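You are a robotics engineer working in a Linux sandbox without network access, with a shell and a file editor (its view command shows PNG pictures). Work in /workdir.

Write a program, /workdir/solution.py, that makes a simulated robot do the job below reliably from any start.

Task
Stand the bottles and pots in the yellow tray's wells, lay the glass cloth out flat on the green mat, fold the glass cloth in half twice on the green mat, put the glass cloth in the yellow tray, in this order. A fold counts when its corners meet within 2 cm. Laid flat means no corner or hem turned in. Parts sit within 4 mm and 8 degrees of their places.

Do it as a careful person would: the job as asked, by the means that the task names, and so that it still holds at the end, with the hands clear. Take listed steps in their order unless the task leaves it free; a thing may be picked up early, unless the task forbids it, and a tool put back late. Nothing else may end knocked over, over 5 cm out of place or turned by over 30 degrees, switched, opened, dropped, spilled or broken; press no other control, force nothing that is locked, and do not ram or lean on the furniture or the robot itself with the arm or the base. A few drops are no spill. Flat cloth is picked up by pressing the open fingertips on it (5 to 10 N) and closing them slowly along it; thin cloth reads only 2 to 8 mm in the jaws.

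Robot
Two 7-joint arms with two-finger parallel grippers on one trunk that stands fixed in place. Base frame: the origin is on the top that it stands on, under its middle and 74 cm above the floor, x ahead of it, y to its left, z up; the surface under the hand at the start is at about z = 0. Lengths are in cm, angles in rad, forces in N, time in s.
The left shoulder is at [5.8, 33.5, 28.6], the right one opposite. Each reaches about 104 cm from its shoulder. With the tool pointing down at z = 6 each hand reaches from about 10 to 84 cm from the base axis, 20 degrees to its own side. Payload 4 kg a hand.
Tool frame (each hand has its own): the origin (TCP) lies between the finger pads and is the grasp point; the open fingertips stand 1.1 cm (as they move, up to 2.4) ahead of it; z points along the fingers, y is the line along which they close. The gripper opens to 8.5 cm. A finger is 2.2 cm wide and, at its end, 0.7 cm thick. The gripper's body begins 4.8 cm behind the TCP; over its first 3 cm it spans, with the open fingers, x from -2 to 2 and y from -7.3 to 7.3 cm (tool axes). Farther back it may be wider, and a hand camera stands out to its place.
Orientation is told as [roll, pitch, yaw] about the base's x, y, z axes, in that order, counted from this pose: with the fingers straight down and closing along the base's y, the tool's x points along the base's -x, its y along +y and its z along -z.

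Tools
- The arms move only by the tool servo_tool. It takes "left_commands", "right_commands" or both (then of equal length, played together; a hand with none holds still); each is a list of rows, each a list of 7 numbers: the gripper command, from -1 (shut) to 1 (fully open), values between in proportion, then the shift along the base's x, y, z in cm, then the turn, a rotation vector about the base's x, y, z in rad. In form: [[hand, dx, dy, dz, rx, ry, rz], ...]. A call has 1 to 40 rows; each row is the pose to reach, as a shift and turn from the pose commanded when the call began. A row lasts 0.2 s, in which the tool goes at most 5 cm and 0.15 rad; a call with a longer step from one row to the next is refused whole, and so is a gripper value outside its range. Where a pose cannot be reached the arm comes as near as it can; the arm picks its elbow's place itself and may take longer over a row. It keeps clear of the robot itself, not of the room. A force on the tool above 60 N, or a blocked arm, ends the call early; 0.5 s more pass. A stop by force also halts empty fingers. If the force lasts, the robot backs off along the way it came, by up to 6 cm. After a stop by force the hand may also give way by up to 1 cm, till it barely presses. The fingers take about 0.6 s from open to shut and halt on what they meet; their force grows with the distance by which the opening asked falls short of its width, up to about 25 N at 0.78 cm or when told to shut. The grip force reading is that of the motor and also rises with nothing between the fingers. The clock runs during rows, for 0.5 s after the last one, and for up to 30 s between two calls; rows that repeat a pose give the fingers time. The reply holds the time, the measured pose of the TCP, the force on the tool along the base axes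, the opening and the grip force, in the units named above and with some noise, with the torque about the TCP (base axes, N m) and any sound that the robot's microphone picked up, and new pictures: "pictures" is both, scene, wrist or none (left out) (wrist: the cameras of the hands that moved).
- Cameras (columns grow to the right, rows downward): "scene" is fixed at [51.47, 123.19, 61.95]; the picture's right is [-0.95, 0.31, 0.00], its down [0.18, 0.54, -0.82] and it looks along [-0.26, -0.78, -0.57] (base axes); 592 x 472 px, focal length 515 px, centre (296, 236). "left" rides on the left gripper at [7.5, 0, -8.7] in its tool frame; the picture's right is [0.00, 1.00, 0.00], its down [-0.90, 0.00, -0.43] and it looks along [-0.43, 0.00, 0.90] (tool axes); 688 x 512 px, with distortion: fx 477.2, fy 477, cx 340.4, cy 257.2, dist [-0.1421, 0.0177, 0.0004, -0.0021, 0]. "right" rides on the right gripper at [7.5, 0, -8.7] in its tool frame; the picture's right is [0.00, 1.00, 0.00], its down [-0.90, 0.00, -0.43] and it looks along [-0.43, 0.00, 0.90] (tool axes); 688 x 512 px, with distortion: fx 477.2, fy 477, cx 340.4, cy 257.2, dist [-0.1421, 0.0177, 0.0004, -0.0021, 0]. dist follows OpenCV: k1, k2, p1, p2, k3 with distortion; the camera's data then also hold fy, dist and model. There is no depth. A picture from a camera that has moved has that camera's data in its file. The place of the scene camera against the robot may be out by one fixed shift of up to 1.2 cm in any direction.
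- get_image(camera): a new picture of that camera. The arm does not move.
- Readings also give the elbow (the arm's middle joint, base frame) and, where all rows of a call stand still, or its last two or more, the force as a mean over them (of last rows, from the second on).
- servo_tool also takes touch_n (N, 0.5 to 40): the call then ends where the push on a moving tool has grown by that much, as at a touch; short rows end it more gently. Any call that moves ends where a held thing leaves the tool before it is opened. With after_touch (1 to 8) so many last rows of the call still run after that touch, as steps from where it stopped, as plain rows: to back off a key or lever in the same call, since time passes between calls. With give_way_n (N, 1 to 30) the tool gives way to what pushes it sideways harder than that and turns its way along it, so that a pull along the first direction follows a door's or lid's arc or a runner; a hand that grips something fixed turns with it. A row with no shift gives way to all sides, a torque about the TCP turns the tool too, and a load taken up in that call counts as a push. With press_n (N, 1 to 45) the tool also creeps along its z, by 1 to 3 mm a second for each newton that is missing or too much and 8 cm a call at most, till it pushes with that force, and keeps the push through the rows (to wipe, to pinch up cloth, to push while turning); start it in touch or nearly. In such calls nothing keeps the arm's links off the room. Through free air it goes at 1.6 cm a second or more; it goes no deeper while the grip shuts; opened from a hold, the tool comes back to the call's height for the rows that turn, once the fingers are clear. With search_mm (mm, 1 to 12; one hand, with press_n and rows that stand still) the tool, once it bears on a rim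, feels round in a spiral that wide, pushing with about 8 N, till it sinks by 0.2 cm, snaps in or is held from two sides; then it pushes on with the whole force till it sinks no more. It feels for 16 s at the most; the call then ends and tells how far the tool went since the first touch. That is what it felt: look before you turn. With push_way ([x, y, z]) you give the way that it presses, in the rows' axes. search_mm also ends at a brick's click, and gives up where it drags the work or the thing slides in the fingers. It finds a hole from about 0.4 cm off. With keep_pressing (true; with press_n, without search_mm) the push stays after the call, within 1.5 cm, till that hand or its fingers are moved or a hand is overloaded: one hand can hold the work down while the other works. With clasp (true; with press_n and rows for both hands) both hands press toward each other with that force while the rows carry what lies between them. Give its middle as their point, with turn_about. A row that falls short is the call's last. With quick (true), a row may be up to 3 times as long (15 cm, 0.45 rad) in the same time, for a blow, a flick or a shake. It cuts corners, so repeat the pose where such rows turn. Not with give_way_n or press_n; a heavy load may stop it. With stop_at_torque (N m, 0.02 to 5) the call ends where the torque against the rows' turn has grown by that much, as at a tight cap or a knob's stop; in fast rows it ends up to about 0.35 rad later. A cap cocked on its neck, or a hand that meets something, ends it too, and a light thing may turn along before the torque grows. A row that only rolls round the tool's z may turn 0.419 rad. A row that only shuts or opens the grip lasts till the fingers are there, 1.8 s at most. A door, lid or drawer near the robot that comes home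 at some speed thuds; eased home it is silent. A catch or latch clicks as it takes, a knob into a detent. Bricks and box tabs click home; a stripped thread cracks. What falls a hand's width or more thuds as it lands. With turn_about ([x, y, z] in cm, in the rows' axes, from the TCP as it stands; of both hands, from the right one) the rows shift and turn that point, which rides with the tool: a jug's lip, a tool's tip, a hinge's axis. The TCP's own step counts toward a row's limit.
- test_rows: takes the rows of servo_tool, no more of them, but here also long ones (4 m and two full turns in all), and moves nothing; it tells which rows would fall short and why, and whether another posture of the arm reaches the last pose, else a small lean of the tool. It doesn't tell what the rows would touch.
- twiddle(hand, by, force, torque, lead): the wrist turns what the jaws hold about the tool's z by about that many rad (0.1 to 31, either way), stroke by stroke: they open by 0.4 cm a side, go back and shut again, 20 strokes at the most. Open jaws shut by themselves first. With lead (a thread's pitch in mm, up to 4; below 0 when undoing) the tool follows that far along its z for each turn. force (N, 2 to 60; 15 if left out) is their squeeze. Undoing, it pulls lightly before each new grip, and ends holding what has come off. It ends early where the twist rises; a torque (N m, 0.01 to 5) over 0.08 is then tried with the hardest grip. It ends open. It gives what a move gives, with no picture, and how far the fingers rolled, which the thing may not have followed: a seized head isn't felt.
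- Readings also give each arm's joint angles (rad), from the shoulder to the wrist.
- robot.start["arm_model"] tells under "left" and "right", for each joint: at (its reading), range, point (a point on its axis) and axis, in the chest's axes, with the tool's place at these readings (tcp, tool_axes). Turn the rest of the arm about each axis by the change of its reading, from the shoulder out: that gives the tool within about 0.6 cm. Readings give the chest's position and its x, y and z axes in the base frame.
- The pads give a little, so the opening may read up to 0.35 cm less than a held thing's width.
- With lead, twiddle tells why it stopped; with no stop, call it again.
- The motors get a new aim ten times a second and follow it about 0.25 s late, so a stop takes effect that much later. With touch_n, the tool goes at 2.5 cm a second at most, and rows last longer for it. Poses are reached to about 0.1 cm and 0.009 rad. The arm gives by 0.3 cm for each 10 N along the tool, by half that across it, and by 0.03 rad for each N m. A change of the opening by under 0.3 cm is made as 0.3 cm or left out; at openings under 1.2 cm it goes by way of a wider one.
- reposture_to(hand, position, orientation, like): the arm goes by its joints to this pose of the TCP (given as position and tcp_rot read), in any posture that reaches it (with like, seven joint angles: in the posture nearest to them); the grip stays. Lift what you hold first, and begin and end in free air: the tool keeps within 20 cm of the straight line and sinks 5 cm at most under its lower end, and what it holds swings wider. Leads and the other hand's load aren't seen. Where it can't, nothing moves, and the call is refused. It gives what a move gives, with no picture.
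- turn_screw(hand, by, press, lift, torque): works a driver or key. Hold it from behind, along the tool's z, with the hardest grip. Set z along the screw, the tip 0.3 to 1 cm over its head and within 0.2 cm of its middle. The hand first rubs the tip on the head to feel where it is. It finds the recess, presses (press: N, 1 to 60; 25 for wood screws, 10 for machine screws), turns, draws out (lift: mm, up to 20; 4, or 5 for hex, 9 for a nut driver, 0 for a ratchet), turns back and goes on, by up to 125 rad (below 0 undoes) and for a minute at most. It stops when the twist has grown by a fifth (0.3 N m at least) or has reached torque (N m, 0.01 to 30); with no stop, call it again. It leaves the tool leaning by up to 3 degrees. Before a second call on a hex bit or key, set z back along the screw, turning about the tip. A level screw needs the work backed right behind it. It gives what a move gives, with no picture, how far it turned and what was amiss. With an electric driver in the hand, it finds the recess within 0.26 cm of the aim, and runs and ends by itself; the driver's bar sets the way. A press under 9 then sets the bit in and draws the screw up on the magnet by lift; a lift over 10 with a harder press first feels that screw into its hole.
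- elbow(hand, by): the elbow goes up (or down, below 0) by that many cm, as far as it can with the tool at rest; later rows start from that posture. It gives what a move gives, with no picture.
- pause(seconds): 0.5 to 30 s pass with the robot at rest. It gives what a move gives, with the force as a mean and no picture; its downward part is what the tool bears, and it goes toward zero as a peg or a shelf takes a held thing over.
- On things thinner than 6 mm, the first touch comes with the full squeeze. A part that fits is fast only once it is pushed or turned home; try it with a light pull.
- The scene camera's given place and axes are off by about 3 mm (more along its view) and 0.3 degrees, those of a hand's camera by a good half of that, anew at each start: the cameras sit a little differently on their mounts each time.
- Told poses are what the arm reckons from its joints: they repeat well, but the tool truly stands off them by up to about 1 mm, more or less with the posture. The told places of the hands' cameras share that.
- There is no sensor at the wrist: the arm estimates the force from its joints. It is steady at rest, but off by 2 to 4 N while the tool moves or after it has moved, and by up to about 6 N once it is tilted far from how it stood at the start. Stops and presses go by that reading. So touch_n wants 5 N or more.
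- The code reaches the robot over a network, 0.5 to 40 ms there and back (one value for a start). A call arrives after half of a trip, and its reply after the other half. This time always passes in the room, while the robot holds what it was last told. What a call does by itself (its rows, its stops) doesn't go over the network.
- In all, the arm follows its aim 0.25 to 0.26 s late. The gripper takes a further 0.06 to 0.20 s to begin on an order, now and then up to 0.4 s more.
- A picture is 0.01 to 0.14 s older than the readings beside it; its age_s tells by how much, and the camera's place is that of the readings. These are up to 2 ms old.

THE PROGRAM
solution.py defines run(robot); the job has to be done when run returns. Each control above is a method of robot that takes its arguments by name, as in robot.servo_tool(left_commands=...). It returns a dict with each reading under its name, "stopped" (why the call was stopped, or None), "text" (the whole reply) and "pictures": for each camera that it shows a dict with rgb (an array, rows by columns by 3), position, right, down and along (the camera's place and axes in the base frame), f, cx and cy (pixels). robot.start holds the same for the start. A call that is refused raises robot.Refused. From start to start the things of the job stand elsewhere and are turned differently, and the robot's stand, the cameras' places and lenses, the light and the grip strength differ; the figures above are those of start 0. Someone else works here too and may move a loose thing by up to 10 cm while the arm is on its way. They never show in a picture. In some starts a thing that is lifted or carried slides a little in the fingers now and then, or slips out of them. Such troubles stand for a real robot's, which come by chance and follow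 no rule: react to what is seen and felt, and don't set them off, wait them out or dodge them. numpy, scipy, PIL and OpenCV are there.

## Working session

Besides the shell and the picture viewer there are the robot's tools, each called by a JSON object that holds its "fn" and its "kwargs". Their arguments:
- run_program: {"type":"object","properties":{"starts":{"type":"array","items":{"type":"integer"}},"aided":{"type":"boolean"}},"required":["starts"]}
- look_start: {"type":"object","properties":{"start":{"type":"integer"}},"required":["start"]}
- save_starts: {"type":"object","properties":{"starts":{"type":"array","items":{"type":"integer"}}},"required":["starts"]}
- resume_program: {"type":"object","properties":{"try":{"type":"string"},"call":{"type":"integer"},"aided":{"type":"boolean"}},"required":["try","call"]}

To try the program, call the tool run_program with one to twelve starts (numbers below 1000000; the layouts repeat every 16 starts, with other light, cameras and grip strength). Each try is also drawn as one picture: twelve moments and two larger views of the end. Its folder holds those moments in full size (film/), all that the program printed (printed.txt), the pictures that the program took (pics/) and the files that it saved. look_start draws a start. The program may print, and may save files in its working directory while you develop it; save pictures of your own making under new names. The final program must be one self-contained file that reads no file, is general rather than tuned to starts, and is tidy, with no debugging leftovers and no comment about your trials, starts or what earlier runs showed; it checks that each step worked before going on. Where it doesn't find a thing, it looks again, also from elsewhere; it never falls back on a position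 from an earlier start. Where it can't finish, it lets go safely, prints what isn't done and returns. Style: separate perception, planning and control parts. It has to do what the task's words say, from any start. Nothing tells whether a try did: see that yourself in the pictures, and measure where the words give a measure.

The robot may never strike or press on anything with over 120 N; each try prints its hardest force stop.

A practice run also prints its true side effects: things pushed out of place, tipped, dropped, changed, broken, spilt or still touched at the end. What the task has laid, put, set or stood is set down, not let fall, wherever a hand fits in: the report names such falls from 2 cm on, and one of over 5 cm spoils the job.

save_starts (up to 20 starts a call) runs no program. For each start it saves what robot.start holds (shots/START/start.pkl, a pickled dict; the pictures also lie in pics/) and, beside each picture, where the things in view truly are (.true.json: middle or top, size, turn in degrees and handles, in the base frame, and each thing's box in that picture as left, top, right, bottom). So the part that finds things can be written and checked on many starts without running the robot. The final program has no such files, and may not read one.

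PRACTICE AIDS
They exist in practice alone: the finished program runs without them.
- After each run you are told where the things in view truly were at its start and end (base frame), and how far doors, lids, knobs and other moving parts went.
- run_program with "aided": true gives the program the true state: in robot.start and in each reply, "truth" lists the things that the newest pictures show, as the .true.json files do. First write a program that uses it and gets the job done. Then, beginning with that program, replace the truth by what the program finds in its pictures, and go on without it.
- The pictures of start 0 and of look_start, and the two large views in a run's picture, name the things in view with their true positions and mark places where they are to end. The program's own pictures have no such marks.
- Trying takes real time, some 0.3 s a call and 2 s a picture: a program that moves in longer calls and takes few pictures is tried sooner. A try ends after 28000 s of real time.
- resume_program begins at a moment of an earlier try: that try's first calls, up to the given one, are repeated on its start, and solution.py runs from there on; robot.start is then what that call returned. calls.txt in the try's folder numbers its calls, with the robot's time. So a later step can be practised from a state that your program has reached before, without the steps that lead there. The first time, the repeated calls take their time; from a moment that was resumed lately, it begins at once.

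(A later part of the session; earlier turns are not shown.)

```bash
cd /workdir; cat src/50_cloth_planning*
```

```text
# ======================================================================================
# Planning: the cloth
# ======================================================================================

RELEASE_OPENING = 2.4
MARGIN = 1.7      # how far inside an edge the outer finger starts a pinch
FLAP = 2.8        # the height from which the edge that hangs from a pinch is laid outward
SMOOTHING = 2.2   # how far the open fingers then draw it outward
OVERHANG = 2.7    # how far the cloth stands over the bench's edge to be taken by its faces
JAW_GAP = 7.0     # the opening with which the fingers go round it there
AJAR = 1.6        # and the one with which they draw back from it
LEANS = (0.0, -0.25, 0.25, -0.45, 0.45, -0.6, 0.6)
# The tilt of the fingers is told as a level vector: where they point, and by what angle.
TILTS = np.array([tilt for tilt in product(np.linspace(-0.6, 0.6, 25), repeat=2) if norm(tilt) < 0.63])

# A place on the cloth's outline, and the direction into the cloth there.
Edge = namedtuple('Edge', 'xy inward is_tip')
# A pinch: the middle of the open jaws, the direction along which they close, their opening, and how
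# far the hand goes that way meanwhile. The edge is the one that the pinch is measured from, and the
# partner the way from it to the other hand's pinch, if any.
Grip = namedtuple('Grip', 'xy closing opening slide edge partner', defaults=[None])
# The way of a frame that rides with the held cloth, as rows of x, y, z and turn. The frame heads to
# the side on which the cloth lies when it is let go.
Course = namedtuple('Course', 'source steps')
# One hand's part in a move: its pinch, how it holds for it, and the poses that follow.
Part = namedtuple('Part', 'grip hold poses')


def edge_grips(edge, opening=4.4, slews=(0.0, 0.35, -0.35, 0.75, -0.75)):
    """Pinches that gather the edge against an inner finger that stays where it is, the best first."""
    closings = [direction(heading(edge.inward) + slew) for slew in slews]
    return [Grip(edge.xy + MARGIN * edge.inward + opening / 2 * closing, closing, opening, opening / 2, edge) for closing in closings]


def paired(some, others):
    """The pinches of two hands, each with the way to its partner."""
    return [[grip._replace(partner=partners[0].xy - grip.xy) for grip in grips] for grips, partners in ((some, others), (others, some))]


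def root_of(grip):
    return grip.xy + grip.slide * grip.closing


def pose_over(spot, axes, opening, floor):
    """The tool's pose with its fingertips at the spot, or so much higher that they clear the floor."""
    overhang = FINGER_HALF_WIDTH * abs(axes[2, 0]) + (opening / 2 + FINGER_END) * abs(axes[2, 1])
    return at(spot, max(spot[2], floor + overhang)) - fingertip_reach(opening) * axes[:, 2], axes


def pinching_pose(room, grip, hold):
    return pose_over(at(grip.xy), hand_axes(hold.yaw, hold.lean), grip.opening, room.surface(grip.xy))


def dipped_pose(room, grip, hold):
    """A pinching pose with the outer fingertip the lower one, for an edge beside a thicker place."""
    axes = turn(at(left_of(grip.closing)), -0.09 * bool(grip.edge)) @ hand_axes(hold.yaw, hold.lean)
    return pose_over(at(grip.xy + 0.5 * bool(grip.edge) * grip.closing), axes, grip.opening, room.surface(grip.xy))


def can_press(room, hand, grip, hold, spare=0.2):
    pose = pinching_pose(room, grip, hold)
    approach = through([at_safe_height(backed(pose, 8)), backed(pose, 8), pose])
    return room.arms[hand].posture(raised(pose, -0.7)) is not None and room.can_follow(hand, approach) \
        and min(room.hand_clearance(backed(pose, by), grip.opening) for by in (0, 8)) > spare


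def crowding(tilt, grip, turned=0.0):
    """How much more the fingers ought to point at the other hand, so that the wrists keep apart."""
    if grip.partner is None:
        return 0.0
    return np.maximum(0.0, (28 - norm(grip.partner)) / 40 - tilt @ direction(heading(grip.partner) + turned))


def best_lean(room, hand, grip, yaw, turned=0.0, spare=0.2):
    """The cheapest lean with which a hand can press there, and its cost, or None."""
    costs = {lean: abs(lean) + 2.5 * crowding(-lean * direction(yaw + turned), grip, turned) for lean in LEANS}
    return next(((lean, costs[lean]) for lean in sorted(LEANS, key=costs.get) if can_press(room, hand, grip, Hold(yaw + turned, lean), spare)), None)


def pinch_holds(room, hand, grips):
    """The workable pinches, each with its cost and the best hold for it."""
    for rank, grip in enumerate(grips):
        for yaw in heading(grip.closing) + np.array([1, -1]) * np.pi / 2:
            best = abs(wrist_twist(room.arms[hand], grip.xy, yaw)) < 2.85 and best_lean(room, hand, grip, yaw)
            if best:
                yield 2 * best[1] + 0.3 * rank, grip, Hold(yaw, best[0])


def make_course(source, keys):
    keys = np.array(keys, float)
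    legs = [np.linspace(a, b, 2 + int(max(norm(b[:3] - a[:3]) / 4, abs(b[3] - a[3]) / 0.2)))[1:] for a, b in zip(keys, keys[1:])]
    return Course(source, np.vstack([keys[:1]] + legs))


def fingertip_track(course, grip):
    """Where the shut fingertips go (x, y, z) for the pinched cloth to follow a course."""
    held = course.source.to_local(root_of(grip))
    return np.array([at(Frame(step[:2], course.source.yaw + step[3]).to_base(held), step[2]) for step in course.steps])


def suited_tilt(arm, spot, crowded):
    """The tilt with which an arm best reaches a spot, given how much each tilt crowds the other hand."""
    wrists = spot + 33 * np.c_[-TILTS, np.cos(norm(TILTS))]
    costs = norm(TILTS) ** 2 + ((norm(wrists - arm.points[1]) - 42) / 27) ** 2 + 6 * crowded ** 2
    weights = np.exp((costs.min() - costs) / 0.01)
    return weights @ TILTS / weights.sum()


def final_tilts(room, hand, grip, hold, course):
    """The tilts that a hand may end with, and their costs. An edge is let go with both fingertips on
    the bench; a crease best from fingers that point at the cloth, so that it lies down flat."""
    end, turned = fingertip_track(course, grip)[-1], course.steps[-1, 3]
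    if grip.edge is None:
        body = direction(course.source.yaw + turned)
        tilts = [(0.5 - parting + 0.5 * abs(aside), parting * body + aside * left_of(body))
                 for parting in (0.5, 0.25, 0.0) for aside in (0.0, 0.3, -0.3)]
        return sorted(tilts, key=lambda tilt: tilt[0])
    closing = direction(heading(grip.closing) + turned)
    smoothed = grip._replace(xy=end[:2] - (grip.slide + SMOOTHING * (end[2] < 1)) * closing)
    best = best_lean(room, hand, smoothed, hold.yaw, turned, -0.2)
    return [(best[1], -best[0] * direction(hold.yaw + turned))] if best else []


def carrying_poses(arm, grip, hold, course, final_tilt):
    """Poses along a course. The hand turns with the cloth, and tilts the way that suits its reach."""
    gone = np.r_[0, np.cumsum(norm(np.diff(course.steps[:, :3], axis=0)))]
    poses = []
    for spot, turned, way in zip(fingertip_track(course, grip), course.steps[:, 3], gone):
        tilt = -hold.lean * direction(hold.yaw + turned)
        tilt += (suited_tilt(arm, spot, crowding(TILTS, grip, turned)) - tilt) * min(1.0, way / 15)
        tilt += (final_tilt - tilt) * max(0.0, 1 - (gone[-1] - way) / 13)
        axes = turn(at(-left_of(tilt)), norm(tilt)) @ hand_axes(hold.yaw + turned)
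        poses.append(pose_over(spot, axes, 0.0 if grip.edge else RELEASE_OPENING, course.steps[-1, 2]))
    return poses[1:]


def hand_ways(room, hand, grips, course):
    """A hand's first few workable parts along a course, each with its cost and its postures."""
    arm, found = room.arms[hand], []
    for cost, grip, hold in pinch_holds(room, hand, grips):
        start = arm.posture(pinching_pose(room, grip, hold))
        for extra, tilt in final_tilts(room, hand, grip, hold, course) if start is not None else ():
            poses = carrying_poses(arm, grip, hold, course, tilt)
            clear = backed(poses[-1], 5)
            postures = room.postures_along(hand, poses + [blend(clear, at_safe_height(clear), share) for share in (0, 0.5, 1)], start)
            if postures and all(room.hand_clearance(pose, RELEASE_OPENING) > 0.2 for pose in poses[::-2]):
                found.append((cost + extra, Part(grip, hold, poses), [start] + postures))
                break
        if len(found) == 4:
            break
    return found


def hovering_pose(room, part):
    return backed(pinching_pose(room, part.grip, part.hold), 8)


def entry_order(room, poses):
    """The order in which the hands can swing in from their parking places to over their poses, or None."""
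    postures = {hand: room.arms[hand].posture(at_safe_height(pose)) for hand, pose in poses.items()}
    if len(poses) == 1:
        return list(poses)
    for first, second in (HANDS, HANDS[::-1]):
        if room.swing_is_clear(second, room.parked[second], postures[second], room.arms[first].balls(postures[first], OPEN)):
            return first, second
    return None


def plan_parts(room, grips, course):
    """The cheapest parts for the hands that keep the arms apart: {hand: part} or None."""
    ways = []
    for hand in grips:
        ways.append(hand_ways(room, hand, grips[hand], course))
        if not ways[-1]:
            return None
    for choice in sorted(product(*ways), key=lambda choice: sum(way[0] for way in choice)):
        parts, steps = {hand: way[1] for hand, way in zip(grips, choice)}, list(zip(*(way[2] for way in choice)))
        if all(room.arms_apart({**room.parked, **dict(zip(grips, postures))}, 4.0) > 2.5 for postures in steps[::2]) \
                and entry_order(room, {hand: hovering_pose(room, part) for hand, part in parts.items()}):
            return parts
    return None


# A way to take the cloth up: the possible pinches for one hand or two, a frame that heads from
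# there into the cloth, the length that will hang from the fingers, and how promising it is.
Pickup = namedtuple('Pickup', 'name grips source drop rating', defaults=[0.0])


def descent(room, goal, drop):
    """The steps of a lay, each as the way still to go and the height. Toward the robot, the cloth is let
    down in front of the bench and drawn in over its edge, which strokes it flat. Any other way, the
    hanging hem touches down gently and trails, so that it cannot tuck under."""
    if goal.yaw == 0:
        edge, low = room.bench_edge - goal.origin[0], max(5.5, drop - 12)
        return [(edge + 4, drop + 4), (edge + 4, low), (edge - 2, low - 0.5), (4, 4)]
    return [(drop + 4.5, drop + 3), (drop + 4, drop + 1), (drop - 1, drop - 2), (drop - 5, drop - 5.5), (3, 3.5)]


def lay_course(room, pickup, goal):
    """Lifts the cloth till it hangs free, and draws it down so that the pickup's frame ends at the goal."""
    source, drop = pickup.source, pickup.drop
    swing, ahead, steps = wrap(goal.yaw - source.yaw), direction(goal.yaw), descent(room, goal, drop)
    peeled, hung, high = source.origin + 0.3 * drop * unit(room.cloth.centre - source.origin), goal.origin + steps[0][0] * ahead, steps[0][1]
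    roomy = np.maximum(hung, [room.arms['left'].base[0] + 18, -np.inf])
    lift = [(*peeled, 0.7 * drop, 0.1 * swing), (*(0.7 * peeled + 0.3 * roomy), high, 0.3 * swing), (*roomy, high, swing)] + [(*hung, high, swing)] * 2
    if pickup.name == 'crease':
        lift, landing = [(*source.origin, high, 0)], [(0, MAT_TOP + 0.6)]
    else:
        landing = [(0, FLAP), (SMOOTHING - 0.5, MAT_TOP + 0.4)]
    return make_course(source, [(*source.origin, 0, 0), (*source.origin, 3, 0)] + lift
                       + [(*(goal.origin + way * ahead), z, swing) for way, z in steps + landing])


def plan_lay(room, pickup, goals):
    """The easiest way to lay the cloth at one of the goals: ({hand: part}, goal) or None."""
    options = []
    for hands, (rank, goal) in product((HANDS, HANDS[::-1]), enumerate(goals)):
        course = lay_course(room, pickup, goal)
        tracks = {hand: fingertip_track(course, grips[0]) for hand, grips in zip(hands, pickup.grips)}
        reach = np.array([norm(track[:, :2] - room.arms[hand].base) for hand, track in tracks.items()])
        crossed = len(tracks) == 2 and (tracks['left'] - tracks['right'])[:, 1].min() < -8
        if reach.max() < 83 and reach.min() > 11 and not crossed:
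            options.append((abs(course.steps[-1, 3]) + np.abs(reach - 45).max() / 15 + 0.3 * rank, hands, course, goal))
    for _, hands, course, goal in sorted(options, key=lambda option: option[0])[:6]:
        parts = plan_parts(room, dict(zip(hands, pickup.grips)), course)
        if parts:
            return parts, goal
    return None


# --- Spreading -------------------------------------------------------------------------

def flat_places(room):
    """Places for the middle of the cloth's back hem on the mat, clear of the left arm's column."""
    base, play = room.arms['left'].base, (MAT_SIDE - CLOTH_SIDE) / 2 - 0.5
    x = np.clip(room.mat.origin[0] + MAT_SIDE / 2 - CLOTH_SIDE - 0.5, base[0] + 5.5, base[0] + 8.5)
    y = np.clip((base[1] + room.mat.origin[1]) / 2 + 1, room.mat.origin[1] - play, room.mat.origin[1] + play)
    return [Frame(np.array([x + ahead, y + aside]), 0.0) for ahead, aside in ((0, 0), (0, -1.5), (0, 1.5), (1.5, 0), (1.5, -2), (1.5, 2))]


def work_places(room, pickup):
    """Places on the free bench beside the mat, where both hands get at all sides of the cloth."""
    front, y = room.bench_edge - 2, room.mat.origin[1] - 36
    if pickup.name == 'single':
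        places = [(front - 17, y + 25, -1), (front - 17, y - 17, 1), (front - 12, y + 25, -1), (front - 12, y - 17, 1)]
    else:
        places = [(max(front - CLOTH_SIDE, 13), y, 0), (front, y, 2), (front, y - 2.5, 2), (front - 15, y + 15, -1), (front - 15, y - 15, 1)]
    return [Frame(np.array(xy), quarters * np.pi / 2) for *xy, quarters in places]


def tip_edge(tip):
    return Edge(tip.xy, tip.inward, True)


def corner_likeness(tip):
    return 1.5 * tip.square - 3 * max(0.0, tip.angle - 1.7)


def pair_pickup(cloth, first, last):
    """The two ends of a stretch of the outline, rated by how much it looks like a whole hem."""
    stretch = cloth.points[cloth.stretch(first, 0, (last - first) % len(cloth.points) * cloth.STEP)]
    length, along = norm(stretch[-1] - stretch[0]), unit(stretch[-1] - stretch[0])
    astray = cross2(along, stretch - stretch[0])
    rating = 0.25 * astray.min() - 0.6 * astray.max() - 0.3 * max(0.0, CLOTH_SIDE - 2 - length) - 8 * max(0.0, length - CLOTH_SIDE - 0.8)
    tips = [next((tip for tip in cloth.tips if tip.index == index), None) for index in (first, last)]
    rating += sum(2 + corner_likeness(tip) if tip else -4 for tip in tips)
    edges = [tip_edge(tip) if tip else Edge(xy, unit(left_of(along) + aside * along), False)
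             for tip, xy, aside in zip(tips, stretch[[0, -1]], (0.6, -0.6))]
    corners = sum(tip.square for tip in tips if tip)
    whole = all(tips) and length > CLOTH_SIDE - 2.5 and corners + (cloth.area > 0.77 * CLOTH_SIDE ** 2) >= 2
    source = Frame((edges[0].xy + edges[1].xy) / 2, heading(left_of(unit(edges[1].xy - edges[0].xy))))
    drop = np.hypot(CLOTH_SIDE, CLOTH_SIDE - length) - 2.5
    return Pickup('hem' if whole else 'pair', paired(*map(edge_grips, edges)), source, drop, rating)


def pair_pickups(cloth):
    """Pairs of places that may be the ends of a hem: two tips, or a tip and a place a hem's length along its flank."""
    pairs = [(first.index, last.index) for first, last in permutations(cloth.tips, 2)]
    for tip, side in product(cloth.tips, (1, -1)):
        flank = cloth.stretch(tip.index, 0, 1.3 * side * CLOTH_SIDE)
        end = flank[np.argmax(norm(cloth.points[flank] - tip.xy) > CLOTH_SIDE - 1.7)]
        if cloth.sure[end] and all(norm(other.xy - cloth.points[end]) > 3 for other in cloth.tips):
            pairs.append((tip.index, end)[::side])
    return [pair_pickup(cloth, first, last) for first, last in pairs
            if (last - first) % len(cloth.points) * cloth.STEP < 1.3 * CLOTH_SIDE and norm(cloth.points[last] - cloth.points[first]) > 20]


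def single_pickups(cloth, bonus):
    """Places for one hand. Drawn out by a tip, a heap becomes a kite with a true corner at its far end."""
    edges = [(tip_edge(tip), 0.5 * corner_likeness(tip) + 0.05 * norm(tip.xy - cloth.centre) - 3) for tip in cloth.tips] \
        + [(Edge(xy, unit(cloth.centre - xy), False), -7.0) for xy in cloth.points[cloth.sure][::60]]
    return [Pickup('single', [edge_grips(edge)], Frame(edge.xy, heading(edge.inward)), np.sqrt(2) * CLOTH_SIDE - 4, rating + bonus)
            for edge, rating in edges]


def places_of(pickup):
    return np.array([grips[0].edge.xy for grips in pickup.grips])


def idle_lays(areas):
    """How many lays in a row have left the cloth bunched, and hardly more open than it had been."""
    idle = 0
    for lay in range(1, len(areas)):
        idle = (idle + 1) * (areas[lay] < min(max(areas[:lay]) + 70, 0.8 * CLOTH_SIDE ** 2))
    return idle


def plan_spreading(room, tried, idle):
    """The most promising pickup with a lay for it. A whole hem goes on the mat if it can. What was tried
    lately, as places of pinches, counts for less, and so do two hands after some idle lays."""
    def promise(option):
        (pickup, _, bonus), places = option, places_of(option[0])
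        return pickup.rating + bonus - 2 * sum(len(old) == len(places) and cdist(old, places).min(0).max() < 3 for old in tried)

    pickups = sorted(pair_pickups(room.cloth), key=lambda pickup: -pickup.rating)[:8] + single_pickups(room.cloth, 2.7 * idle)
    options = [(pickup, work_places(room, pickup), 0.0) for pickup in pickups] \
        + [(pickup, flat_places(room), 2.5 + 0.3 * np.cos(pickup.source.yaw)) for pickup in pickups
           if pickup.name == 'hem' and abs(pickup.source.yaw) < 2.2]
    for pickup, goals, _ in sorted(options, key=promise, reverse=True):
        plan = plan_lay(room, pickup, goals)
        if plan:
            return pickup, plan
    raise Trouble('the hands find no way to spread the cloth')


# Strokes over a corner: how far inside it the inner finger holds the cloth down, and the openings that
# the outer finger goes through. One draws out what is bunched or turned over; the other bends a
# corner down that stands up.
Stroke = namedtuple('Stroke', 'inside openings')
IRONING, CRIMPING = Stroke(6.6, (1.3, 8.0)), Stroke(4.3, (0.3, 3.7, 0.0, 3.7))


def plan_stroke(room, corner, stroke):
    """A hand for a stroke. Where it has to lean, the lower side of its fingertips goes over the corner."""
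    first, widest = stroke.openings[0], max(stroke.openings)
    for lean, slew, hand, side in product(LEANS, (0.0, 0.3, -0.3), HANDS, (1, -1)):
        closing = direction(heading(room.cloth.centre - corner) + slew)
        hold = Hold(heading(closing) + side * np.pi / 2, lean)
        root = corner + stroke.inside * closing - 0.8 * np.sign(lean) * direction(hold.yaw)
        grips = [Grip(root - opening / 2 * closing, closing, opening, 0.0, None) for opening in (first, widest)]
        if abs(wrist_twist(room.arms[hand], root, hold.yaw)) < 2.85 and all(can_press(room, hand, grip, hold, 0.4) for grip in grips):
            return {hand: Part(grips[0], hold, [])}
    return None


# --- Folding and stowing -----------------------------------------------------------------

def crease_pickup(middle, across, opening, offsets):
    """Pinches on the line that halves the cloth. Lifted there, its halves hang side by side."""
    grips = [[Grip(middle + offset * left_of(across), across, opening, 0.0, None)] for offset in offsets]
    return Pickup('crease', grips, Frame(middle, heading(across)), (CLOTH_SIDE - opening) / 2)


def plan_first_fold(room, shape):
    """Both hands lift the line across the cloth's middle, and draw it in from the bench's front."""
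    pickup = crease_pickup(shape.frame.origin, shape.frame.axes[0], 4.0, np.array([-1, 1]) * (CLOTH_SIDE / 2 - 2.2))
    x, y = room.mat.origin[0] + MAT_SIDE / 2 - pickup.drop - 1.8, flat_places(room)[0].origin[1]
    goals = [Frame(np.array([x, y + aside]), 0.0) for aside in (0, 2, 4) if y + aside < room.mat.origin[1] + 4.5]
    return plan_lay(room, pickup, goals)


def edge_place(room, shape):
    """The place at which a folded cloth stands with one end over the bench's edge. A strip that lies
    across is turned so that its crease comes to the right."""
    xy = room.bench_edge + OVERHANG - shape.size.max() / 2, 0.6 * room.arms['left'].base[1] + 0.4 * room.mat.origin[1] - 2
    return Frame(np.array(xy), np.pi / 2 * (shape.size[1] > shape.size[0] + 3))


def tray_place(room):
    return Frame(room.tray.to_base(RECESS_AT), wrap(4 * room.tray.yaw) / 4)


def lies_over_edge(room, shape):
    goal = edge_place(room, shape)
    return np.abs(shape.corners[1:3, 0] - room.bench_edge - OVERHANG).max() < 0.55 \
        and goal.yaw == 0 and abs(shape.frame.origin[1] - goal.origin[1]) < 2


def slide_course(room, shape, goal):
    """The cloth's way along the bench, on which no corner goes farther over the edge than it has to."""
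    start, turned, steps = shape.frame, goal.yaw - shape.frame.yaw, []
    limits = np.array([shape.corners[:, 0].max(), room.bench_edge + OVERHANG + 0.5])
    for share in np.linspace(0, 1, 3 + min(32, int(max(norm(goal.origin - start.origin), abs(turned) / 0.06)))):
        frame = Frame(start.origin + share * (goal.origin - start.origin), start.yaw + share * turned)
        beyond = frame.to_base(shape.size * SQUARE)[:, 0].max() - max(limits @ (1 - share, share), limits[1])
        steps.append((frame.origin[0] - max(0.0, beyond), frame.origin[1], MAT_TOP, share * turned))
    return Course(start, np.array(steps))


def plan_slide(room, shape, goal):
    """Open fingertips that press on the cloth slide and turn it to the goal."""
    steps = slide_course(room, shape, goal).steps
    turned = steps[-1, 3]
    closings = shape.frame.yaw + np.pi / 2 * (shape.size[0] < 20) + np.array([0, 0.8, -0.8, 1.57])
    for lean, hand, closing, side in product(LEANS, HANDS, closings, (1, -1)):
        grip, hold = Grip(shape.frame.origin, direction(closing), 7.0, 0.0, None), Hold(closing + side * np.pi / 2, lean)
        if abs(wrist_twist(room.arms[hand], grip.xy, hold.yaw + turned / 2)) < 2.8 - abs(turned) / 2 and can_press(room, hand, grip, hold):
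            poses = [pose_over(step[:3], hand_axes(hold.yaw + step[3], lean), grip.opening, MAT_TOP) for step in steps]
            tested = [raised(pose, -0.7) for pose in poses[::3]] + [backed(poses[-1], 5)]
            if room.can_follow(hand, tested) and all(room.hand_clearance(pose, grip.opening) > 0.2 for pose in tested):
                return {hand: Part(grip, hold, poses)}
    return None


# A hand's way with cloth that it takes by its faces, one finger under the part that stands over
# the bench's edge: the poses with open jaws before, with shut jaws, and with the jaws ajar after,
# and the posture from which the arm can go through them all.
Reach = namedtuple('Reach', 'approach carry retreat posture', defaults=[None])


def pose_under(spot, axes, opening):
    """The tool's pose with the tip of its lower finger at the spot."""
    return spot - fingertip_reach(opening) * axes[:, 2] + opening / 2 * np.sign(axes[2, 1]) * axes[:, 1], axes


def first_workable(room, hand, reaches):
    for reach in reaches:
        backward = through(reach.approach + reach.carry + reach.retreat)[::-1]
        postures = room.postures_along(hand, backward, room.arms[hand].posture(backward[0]))
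        if postures and all(room.hand_clearance(pose, AJAR) > 0 for pose in reach.carry + reach.retreat):
            return reach._replace(posture=postures[-1])
    return None


def page_turn(room, shape, side, slope, camera):
    """A hand takes the strip's front corner on that side, and turns it over onto the back corner."""
    frame, (length, width) = shape.frame, shape.size
    outward, aside = side * frame.axes[1], side * (width / 2 - 2.8)
    half = (room.bench_edge + 1.7 - frame.to_base((0, aside))[0]) / frame.axes[0, 0]

    def place(share):
        angle = np.pi * share
        axes = reaching_axes(heading(-outward) - side * (0.05 + 0.15 * np.cos(angle)), slope, camera) @ turn(UP, side * angle)
        local = half * np.cos(angle) + 0.1 * share, aside
        return at(frame.to_base(local), 0.35 * length * abs(np.sin(angle)) ** (1 + share / 2) + 0.5 + 0.8 * share), axes

    (start, first), (end, last) = place(0), place(1)
    under = pose_under(start + at(1.3 * outward, -4.0), first, JAW_GAP)
    approach = [at_safe_height(shifted(under, 5 * outward)), shifted(under, 5 * outward), under, pose_under(start, first, JAW_GAP)]
    carry = [pose_under(*place(share), 0.0) for share in np.linspace(0, 1, 15)]
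    retreat = [pose_under(end + at(way * outward, z), last, AJAR) for way, z in ((0, 0.1), (1, 0.3), (4.5, 0.5), (7, 6))]
    return Reach(approach, carry, retreat)


def plan_second_fold(room, shape):
    """Both hands take the strip's end from its two sides, and turn it over like a page.
    The hand at the crease comes first."""
    reaches = {hand: first_workable(room, hand, (page_turn(room, shape, side, *way) for way in product((0.6, 0.7, 0.8), (-1, 1))))
               for hand, side in (('right', -1), ('left', 1))}
    return reaches if all(reaches.values()) else None


def drag_to_tray(room, shape, camera, slope):
    """The hand takes the packet's front edge, turns the packet toward the tray and draws it in over the
    rim. It keeps low all the way, for the layers of a hanging packet would slip."""
    centre, yaw = shape.frame.origin, shape.frame.yaw
    held = (room.bench_edge + 0.8 - centre[0]) / np.cos(yaw)
    recess = room.tray.to_base(RECESS_AT)
    way = room.tray.axes[1] * np.sign(room.tray.axes[1] @ (recess - centre))
    rim, end = recess - (RECESS_SIDE / 2 + 0.5) * way, recess + (held + 0.3) * way
    swing = heading(rim - 11 * way - centre)
    keys = [(centre + held * direction(yaw), 0.6, yaw, 0.8)] \
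        + [(centre + held * direction(angle), 2.5, angle, 0.9) for angle in np.linspace(yaw, swing, 7)] \
        + [(rim - 11 * way, 2.8, (swing + heading(way)) / 2, 1.0), (rim - 4 * way, 5.0, heading(way), 1.1),
           (rim + 4 * way, 5.2, heading(way), slope - 0.1), (end - 3 * way, 3.7, heading(way), slope), (end, 1.3, heading(way), slope)]
    carry = [pose_under(at(xy, z), reaching_axes(angle + np.pi, steep, camera), 0.0) for xy, z, angle, steep in keys]
    under = pose_under(at(keys[0][0], -3.0), carry[0][1], JAW_GAP)
    outside = shifted(under, 4.5 * direction(yaw))
    approach = [(at(under[0], SAFE_HEIGHT), reaching_axes(yaw + np.pi, 1.3, camera)), raised(outside, 5), outside, under,
                raised(under, 3.6)]
    return Reach(approach, carry, [raised(shifted(carry[-1], on * way), z) for on, z in ((0, 0.4), (1.3, 2.0), (2, 7))])


def plan_stow(room, shape):
    reach = first_workable(room, 'left', (drag_to_tray(room, shape, camera, slope) for slope, camera in product((1.2, 1.3, 1.4, 1.5), (1, -1))))
    return reach and {'left': reach}
```

```bash
cd /workdir; cat src/35_* src/90_* src/60_*
```

```text
Tip = namedtuple('Tip', 'xy inward angle square index')
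Rectangle = namedtuple('Rectangle', 'frame size corners misfit blunt')


class Cloth:
    """The cloth's outline from above, anticlockwise, with its tips. A square tip is a true corner."""

    STEP = 0.2

    def __init__(self, border, free):
        lengths = np.r_[0, np.cumsum(norm(np.diff(border, axis=0, append=border[:1])))]
        where = np.searchsorted(lengths, np.arange(0, lengths[-1], self.STEP / 4), 'right') - 1
        points, self.sure = gaussian_filter1d(border[where], 3, axis=0, mode='wrap')[::4], free[where[::4]]
        if cross2(points, np.roll(points, -1, 0)).sum() < 0:
            points, self.sure = points[::-1], self.sure[::-1]
        wedges = cross2(points, np.roll(points, -1, 0))
        self.points, self.area = points, wedges.sum() / 2
        self.centre = wedges @ (points + np.roll(points, -1, 0)) / (6 * self.area)
        ahead, behind = (np.roll(points, round(k / self.STEP), 0) - points for k in (-2.5, 2.5))
        angles = np.arctan2(cross2(ahead, behind), (ahead * behind).sum(1)) % (2 * np.pi)
        self.tips = [self.tip_at(i) for i in np.flatnonzero(angles < 2.45)
                     if angles[i] <= angles[self.stretch(i, -2, 2)].min() and self.sure[self.stretch(i, -2.5, 2.5)].all()]

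    def stretch(self, i, start, end):
        step = 1 if end > start else -1
        return (i + np.arange(round(start / self.STEP), round(end / self.STEP) + step, step)) % len(self.points)

    def tip_at(self, i):
        (p, d, bent_ahead), (q, e, bent_behind) = (fit_line(self.points[self.stretch(i, 0.6 * s, 4.5 * s)]) for s in (1, -1))
        apex, angle = lines_meet(p, d, q, e), np.arctan2(cross2(d, e), d @ e) % (2 * np.pi)
        blunt = norm(self.points[self.stretch(i, -1, 1)] - apex).min()
        square = abs(angle - np.pi / 2) < 0.22 and blunt < 0.55 and max(bent_ahead, bent_behind) < 0.22
        return Tip(apex if square else self.points[i], unit(d + e), angle, square, i)

    def as_rectangle(self, bench_edge):
        """The rectangle that fits the outline best: its frame, its sizes, and the outline's distance from it
        at worst and at each corner. Where it stands a little over the bench's edge, it has its usual depth."""
        points = self.points[self.sure]
        centre, size, degrees = cv2.minAreaRect(self.points.astype(np.float32))
        quarters = round(degrees / 90)
        size = np.roll(size, quarters)
        cut_off = np.mean(self.points[:, 0] > bench_edge - 0.9) > 0.05
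        depth = next((depth for depth in FOLDED_SIZES[1] if cut_off and -1 < depth - size[0] < 7), size[0])

        def misfit(v):
            return np.r_[box_distance(Frame(v[:2], v[2]).to_local(points), v[3:] / 2), cut_off * 3 * (v[3] - depth)]

        guess = [centre[0] + (depth - size[0]) / 2, centre[1], np.radians(degrees - 90 * quarters), depth, size[1]]
        fit = least_squares(misfit, guess, loss='soft_l1', f_scale=0.2)
        frame, size = Frame(fit.x[:2], fit.x[2]), fit.x[3:]
        corners = frame.to_base(size * SQUARE)
        blunt = [self.distance(np.minimum(corner, [bench_edge - 0.3, np.inf])) for corner in corners]
        return Rectangle(frame, size, corners, np.abs(fit.fun[:-1]).max(), np.array(blunt))

    def facing(self, way, least):
        """The clearly seen points at which the outline faces that way."""
        along = np.roll(self.points, -3, 0) - np.roll(self.points, 3, 0)
        return self.points[self.sure & (cross2(way, along) > least * norm(along))]

    def locate(self, edge, within):
        """Where this outline has an edge that was seen before, or None."""
        found = [tip.xy for tip in self.tips if edge.is_tip and norm(tip.xy - edge.xy) < within and tip.inward @ edge.inward > 0.7] \
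            or [xy for xy in self.facing(-edge.inward, 0.3) if norm(xy - edge.xy) < within]
        return min(found, key=lambda xy: norm(xy - edge.xy), default=None)

    def lies_like(self, earlier):
        """Whether the clearly seen part of this outline keeps to an earlier one."""
        return self.sure.sum() < 20 or np.median([abs(earlier.distance(xy)) for xy in self.points[self.sure][::3]]) < 0.8

    def parts_from(self, other, xy):
        """How far this outline and another keep apart near a place."""
        return max((abs(b.distance(point)) for a, b in ((self, other), (other, self))
                    for point in a.points[a.sure & (norm(a.points - xy) < 4)] if b.sure[np.argmin(norm(b.points - point))]), default=0.0)

    def distance(self, xy):
        """Below zero inside the outline."""
        return -cv2.pointPolygonTest(self.points.astype(np.float32), (float(xy[0]), float(xy[1])), True)


def cloth_patch(colour, seen, grid):
    """The largest pale patch, with the blue stripe that crosses it."""
    redder, bluer, brighter = np.moveaxis(colour, -1, 0)
    pale = seen & (redder > 0.16) & (redder < 0.5) & (woodiness(colour) < 0.45) & (brighter > -0.7)
    core = largest_patch(cv2.morphologyEx(pale.astype(np.uint8), cv2.MORPH_OPEN, grid.disc(0.6)))
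    if not core.any():
        return core
    light = np.median(brighter[core > 0])
    stripe = seen & (bluer > 0.22) & (redder <= 0.2) & (brighter > light - 0.45)
    broad = cv2.morphologyEx(pale.astype(np.uint8), cv2.MORPH_OPEN, grid.disc(0.4))
    stripe &= cv2.morphologyEx(broad, cv2.MORPH_CLOSE, grid.disc(0.8)) > 0
    body = largest_patch(cv2.morphologyEx(broad | stripe, cv2.MORPH_CLOSE, grid.disc(0.3)))
    fringe = (cv2.dilate(body.astype(np.uint8), grid.disc(0.6)) > 0) & pale & (brighter > light - 0.35)
    return largest_patch(cv2.morphologyEx((body | fringe).astype(np.uint8), cv2.MORPH_OPEN, grid.disc(0.1))) > 0


def find_cloth(view, cloth_ground, centre, reach=45.0):
    """The cloth as the picture shows it on the part of the bench where it can lie, or None."""
    grid = Grid.around(centre, reach, 0.1)
    colour, seen = view.top_map(grid, MAT_TOP + 0.1)
    seen &= cloth_ground(grid.xy)
    patch = cloth_patch(colour, seen, grid)
    if patch.sum() * grid.step ** 2 < min(60, 0.1 * reach ** 2):
        return None
    return Cloth(*border_of(patch, seen, grid))



# ======================================================================================
# The job as a whole
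# ======================================================================================

def persist(step, recover, tries):
    """Repeats a step till it tells that it is done."""
    for _ in range(tries):
        try:
            if step():
                return True
        except Trouble as trouble:
            print(f'{trouble}; looking again')
            try:
                recover()
            except Trouble as trouble:
                print(trouble)
    return False


def run(robot):
    scout = Scout(Rig(robot))
    packer, folder = Packer(scout), Folder(scout)
    stages = [('finding the mat and the tray', scout.look_round, 4),
              ('standing the bottles and pots in their wells', packer.advance, 24),
              ('spreading, folding and stowing the cloth', folder.advance, 90),
              ('checking the wells once more', packer.advance, 8)]
    for done, (_, step, tries) in enumerate(stages):
        if not persist(step, packer.recover, tries):
            print('not done:', '; '.join(stage[0] for stage in stages[done:]))
            return
    print('done')
# ======================================================================================
# Control
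# ======================================================================================

ROW_TIME = 0.2


def grip_command(opening):
    return float(np.clip(2 * opening / OPEN - 1, -1, 1))


class Rig:
    """The robot: moves in absolute poses, and pictures with the robot's own parts masked."""

    def __init__(self, robot):
        self.robot, self.state = robot, robot.start
        self.arms = {hand: Arm(robot.start, hand) for hand in HANDS}
        self.room = Room(self.arms)
        self.aim = {hand: self.pose(hand) for hand in HANDS}
        self.asked = {hand: 0.0 if self.opening(hand) < 1 else self.opening(hand) for hand in HANDS}
        self.mount_error = {hand: np.zeros(6) for hand in HANDS}
        self.mat_colour = dict.fromkeys(HANDS, USUAL_MAT_COLOUR)

    def pose(self, hand):
        axes = Rotation.from_euler('xyz', self.state[hand + '_tcp_rot']).as_matrix() @ FINGERS_DOWN
        return np.array(self.state[hand + '_position'], float), axes

    def joints(self, hand):
        return np.array(self.state[hand + '_joint angles'], float)

    def opening(self, hand):
        return float(self.state[hand + '_opening'])

    def look(self, hand, target=None):
        """A picture in which the robot is masked, but for the parts that lie beyond the target."""
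        view = View(self.robot.get_image(camera=hand)['pictures'][hand], self.mount_error[hand])
        view.hide(placed(finger_balls(self.opening(hand)) + [0, 0, 0, 0.2], self.pose(hand)))
        for name, arm in self.arms.items():
            view.hide(arm.column_balls(), np.inf if target is None else norm(target - view.eye))
            view.hide(arm.link_balls(self.joints(name)) if name == hand else arm.balls(self.joints(name), self.opening(name)))
        green = view.green_colour()
        if green is not None:
            self.mat_colour[hand] = green
        view.balance(self.mat_colour[hand])
        return view

    def send(self, rows, **options):
        """One call: rows is {hand: [(pose, opening), ...]}. Tells whether it ran to its end."""
        commands = {hand + '_commands': [[grip_command(opening), *map(float, pose[0] - self.aim[hand][0]),
                                          *map(float, turn_between(self.aim[hand][1], pose[1]))]
                                         for pose, opening in steps] for hand, steps in rows.items()}
        try:
            self.state = self.robot.servo_tool(**commands, **options)
        except self.robot.Refused as why:
            raise Trouble(f'a move was refused ({why})')
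        arrived = not self.state['stopped']
        for hand, steps in rows.items():
            goal, self.asked[hand] = steps[-1]
            position, axes = self.pose(hand)
            miss = norm(position - goal[0])
            if 'press_n' not in options and (miss > 0.8 or norm(turn_between(axes, goal[1])) > 0.06):
                arrived = False
            self.aim[hand] = goal if arrived and miss < 0.15 else (position, axes)
        return arrived

    def play(self, rows, **options):
        """Any number of rows, in as many calls as they need."""
        while len(next(iter(rows.values()))):
            count = min(40, *[sum(np.cumprod([norm(turn_between(self.aim[hand][1], pose[1])) < 2.6 for pose, _ in steps]))
                              for hand, steps in rows.items()])
            if not self.send({hand: steps[:count] for hand, steps in rows.items()}, **options):
                return False
            rows = {hand: steps[count:] for hand, steps in rows.items()}
        return True

    def try_move(self, paths, speed=20.0, opening=None, **options):
        """Moves each hand through its poses, all hands in step. Tells whether they arrived."""
        rows, now = {hand: [] for hand in paths}, dict(self.aim)
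        for goals in zip(*paths.values()):
            legs = {hand: (now[hand], goal) for hand, goal in zip(paths, goals)}
            count = max(len(between(*leg, speed * ROW_TIME, 0.13)) for leg in legs.values())
            for hand, (start, goal) in legs.items():
                rows[hand] += [(blend(start, goal, share), self.asked[hand] if opening is None else opening)
                               for share in np.arange(1, count + 1) / count]
                now[hand] = goal
        return self.play(rows, **options)

    def move(self, paths, speed=20.0, opening=None, **options):
        if not self.try_move(paths, speed, opening, **options):
            raise Trouble(f'a hand did not get there ({self.state["stopped"] or "out of reach"})')

    def shift(self, hands, by, speed=20.0, opening=None):
        self.move({hand: [(self.aim[hand][0] + by, self.aim[hand][1])] for hand in hands}, speed, opening)

    def fingers(self, hands, openings, **options):
        """Takes the fingers through the openings, one to a row, with the hands at rest."""
        return self.send({hand: [(self.aim[hand], opening) for opening in openings] for hand in hands}, **options)

    def ease(self, goals, opening):
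        """Takes the hands to their nearby goals and the fingers to the opening, in step."""
        shares = np.r_[np.linspace(0, 1, 9)[1:], 1, 1]
        return self.send({hand: [(blend(self.aim[hand], goal, s), (1 - s) * self.asked[hand] + s * opening) for s in shares]
                          for hand, goal in goals.items()})

    def rise(self, hand, opening=None):
        if self.aim[hand][0][2] < SAFE_HEIGHT - 1:
            self.try_move({hand: [at_safe_height(self.aim[hand])]}, opening=opening)

    def roll(self, hand, by):
        position, axes = self.aim[hand]
        steps = np.linspace(0, by, 2 + int(abs(by) / 0.38))[1:]
        self.play({hand: [((position, axes @ turn(UP, step)), self.asked[hand]) for step in steps]})

    def swing_is_clear(self, hand, start, end):
        other = HANDS[hand == HANDS[0]]
        return self.room.swing_is_clear(hand, start, end, self.arms[other].balls(self.joints(other), self.opening(other)))

    def way_is_clear(self, hand, pose):
        joints = self.arms[hand].posture(at_safe_height(pose))
        return joints is not None and self.swing_is_clear(hand, self.joints(hand), joints)

    def reposture(self, hand, joints):
        """One leg of a swing; by plain rows where the robot finds no way of its own."""
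        arm, now = self.arms[hand], self.joints(hand)
        position, axes = arm.forward(joints)[0]
        angles = Rotation.from_matrix(axes @ FINGERS_DOWN).as_euler('xyz')
        try:
            self.state = self.robot.reposture_to(hand=hand, position=position.tolist(), orientation=angles.tolist(), like=joints.tolist())
            self.aim[hand] = self.pose(hand)
        except self.robot.Refused:
            if self.swing_is_clear(hand, now, joints):
                self.try_move({hand: [arm.forward(step)[0] for step in np.linspace(now, joints, 9)[1:]]})
        if norm(self.aim[hand][0] - position) > 1:
            raise Trouble(f'the {hand} arm found no way')

    def swing(self, hand, joints):
        """Goes straight to a posture, in legs that keep the tool near a straight line."""
        arm, now = self.arms[hand], self.joints(hand)
        rolled = np.r_[now[:6], joints[6]]
        if abs(joints[6] - now[6]) > 1 and self.swing_is_clear(hand, now, rolled) and self.swing_is_clear(hand, rolled, joints):
            self.roll(hand, (joints[6] - now[6]) * np.sign(arm.pivots[6] @ arm.tool[1][:, 2]))
        for step in np.linspace(self.joints(hand), joints, 2 + int(np.abs(joints - now)[:6].max() / 1.2))[1:]:
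            self.reposture(hand, step)

    def travel(self, hand, pose, opening=OPEN, joints=None):
        """Takes a hand up, over by its joints, and down to the pose. With no opening it keeps its grip."""
        high = at_safe_height(pose)
        joints = self.arms[hand].posture(high) if joints is None else joints
        if joints is None:
            raise Trouble(f'the {hand} arm cannot reach {np.round(pose[0])}')
        self.rise(hand)
        if not self.swing_is_clear(hand, self.joints(hand), joints):
            for end in (self.joints(hand), joints):
                self.swing(hand, np.r_[0.6 * end[0], 0.25, 0, 1.4, 0, 1.2, end[6]])
        self.swing(hand, joints)
        if pose[0][2] < high[0][2] or (opening is not None and abs(self.opening(hand) - opening) > 0.3):
            self.move({hand: [pose]}, opening=opening)
```

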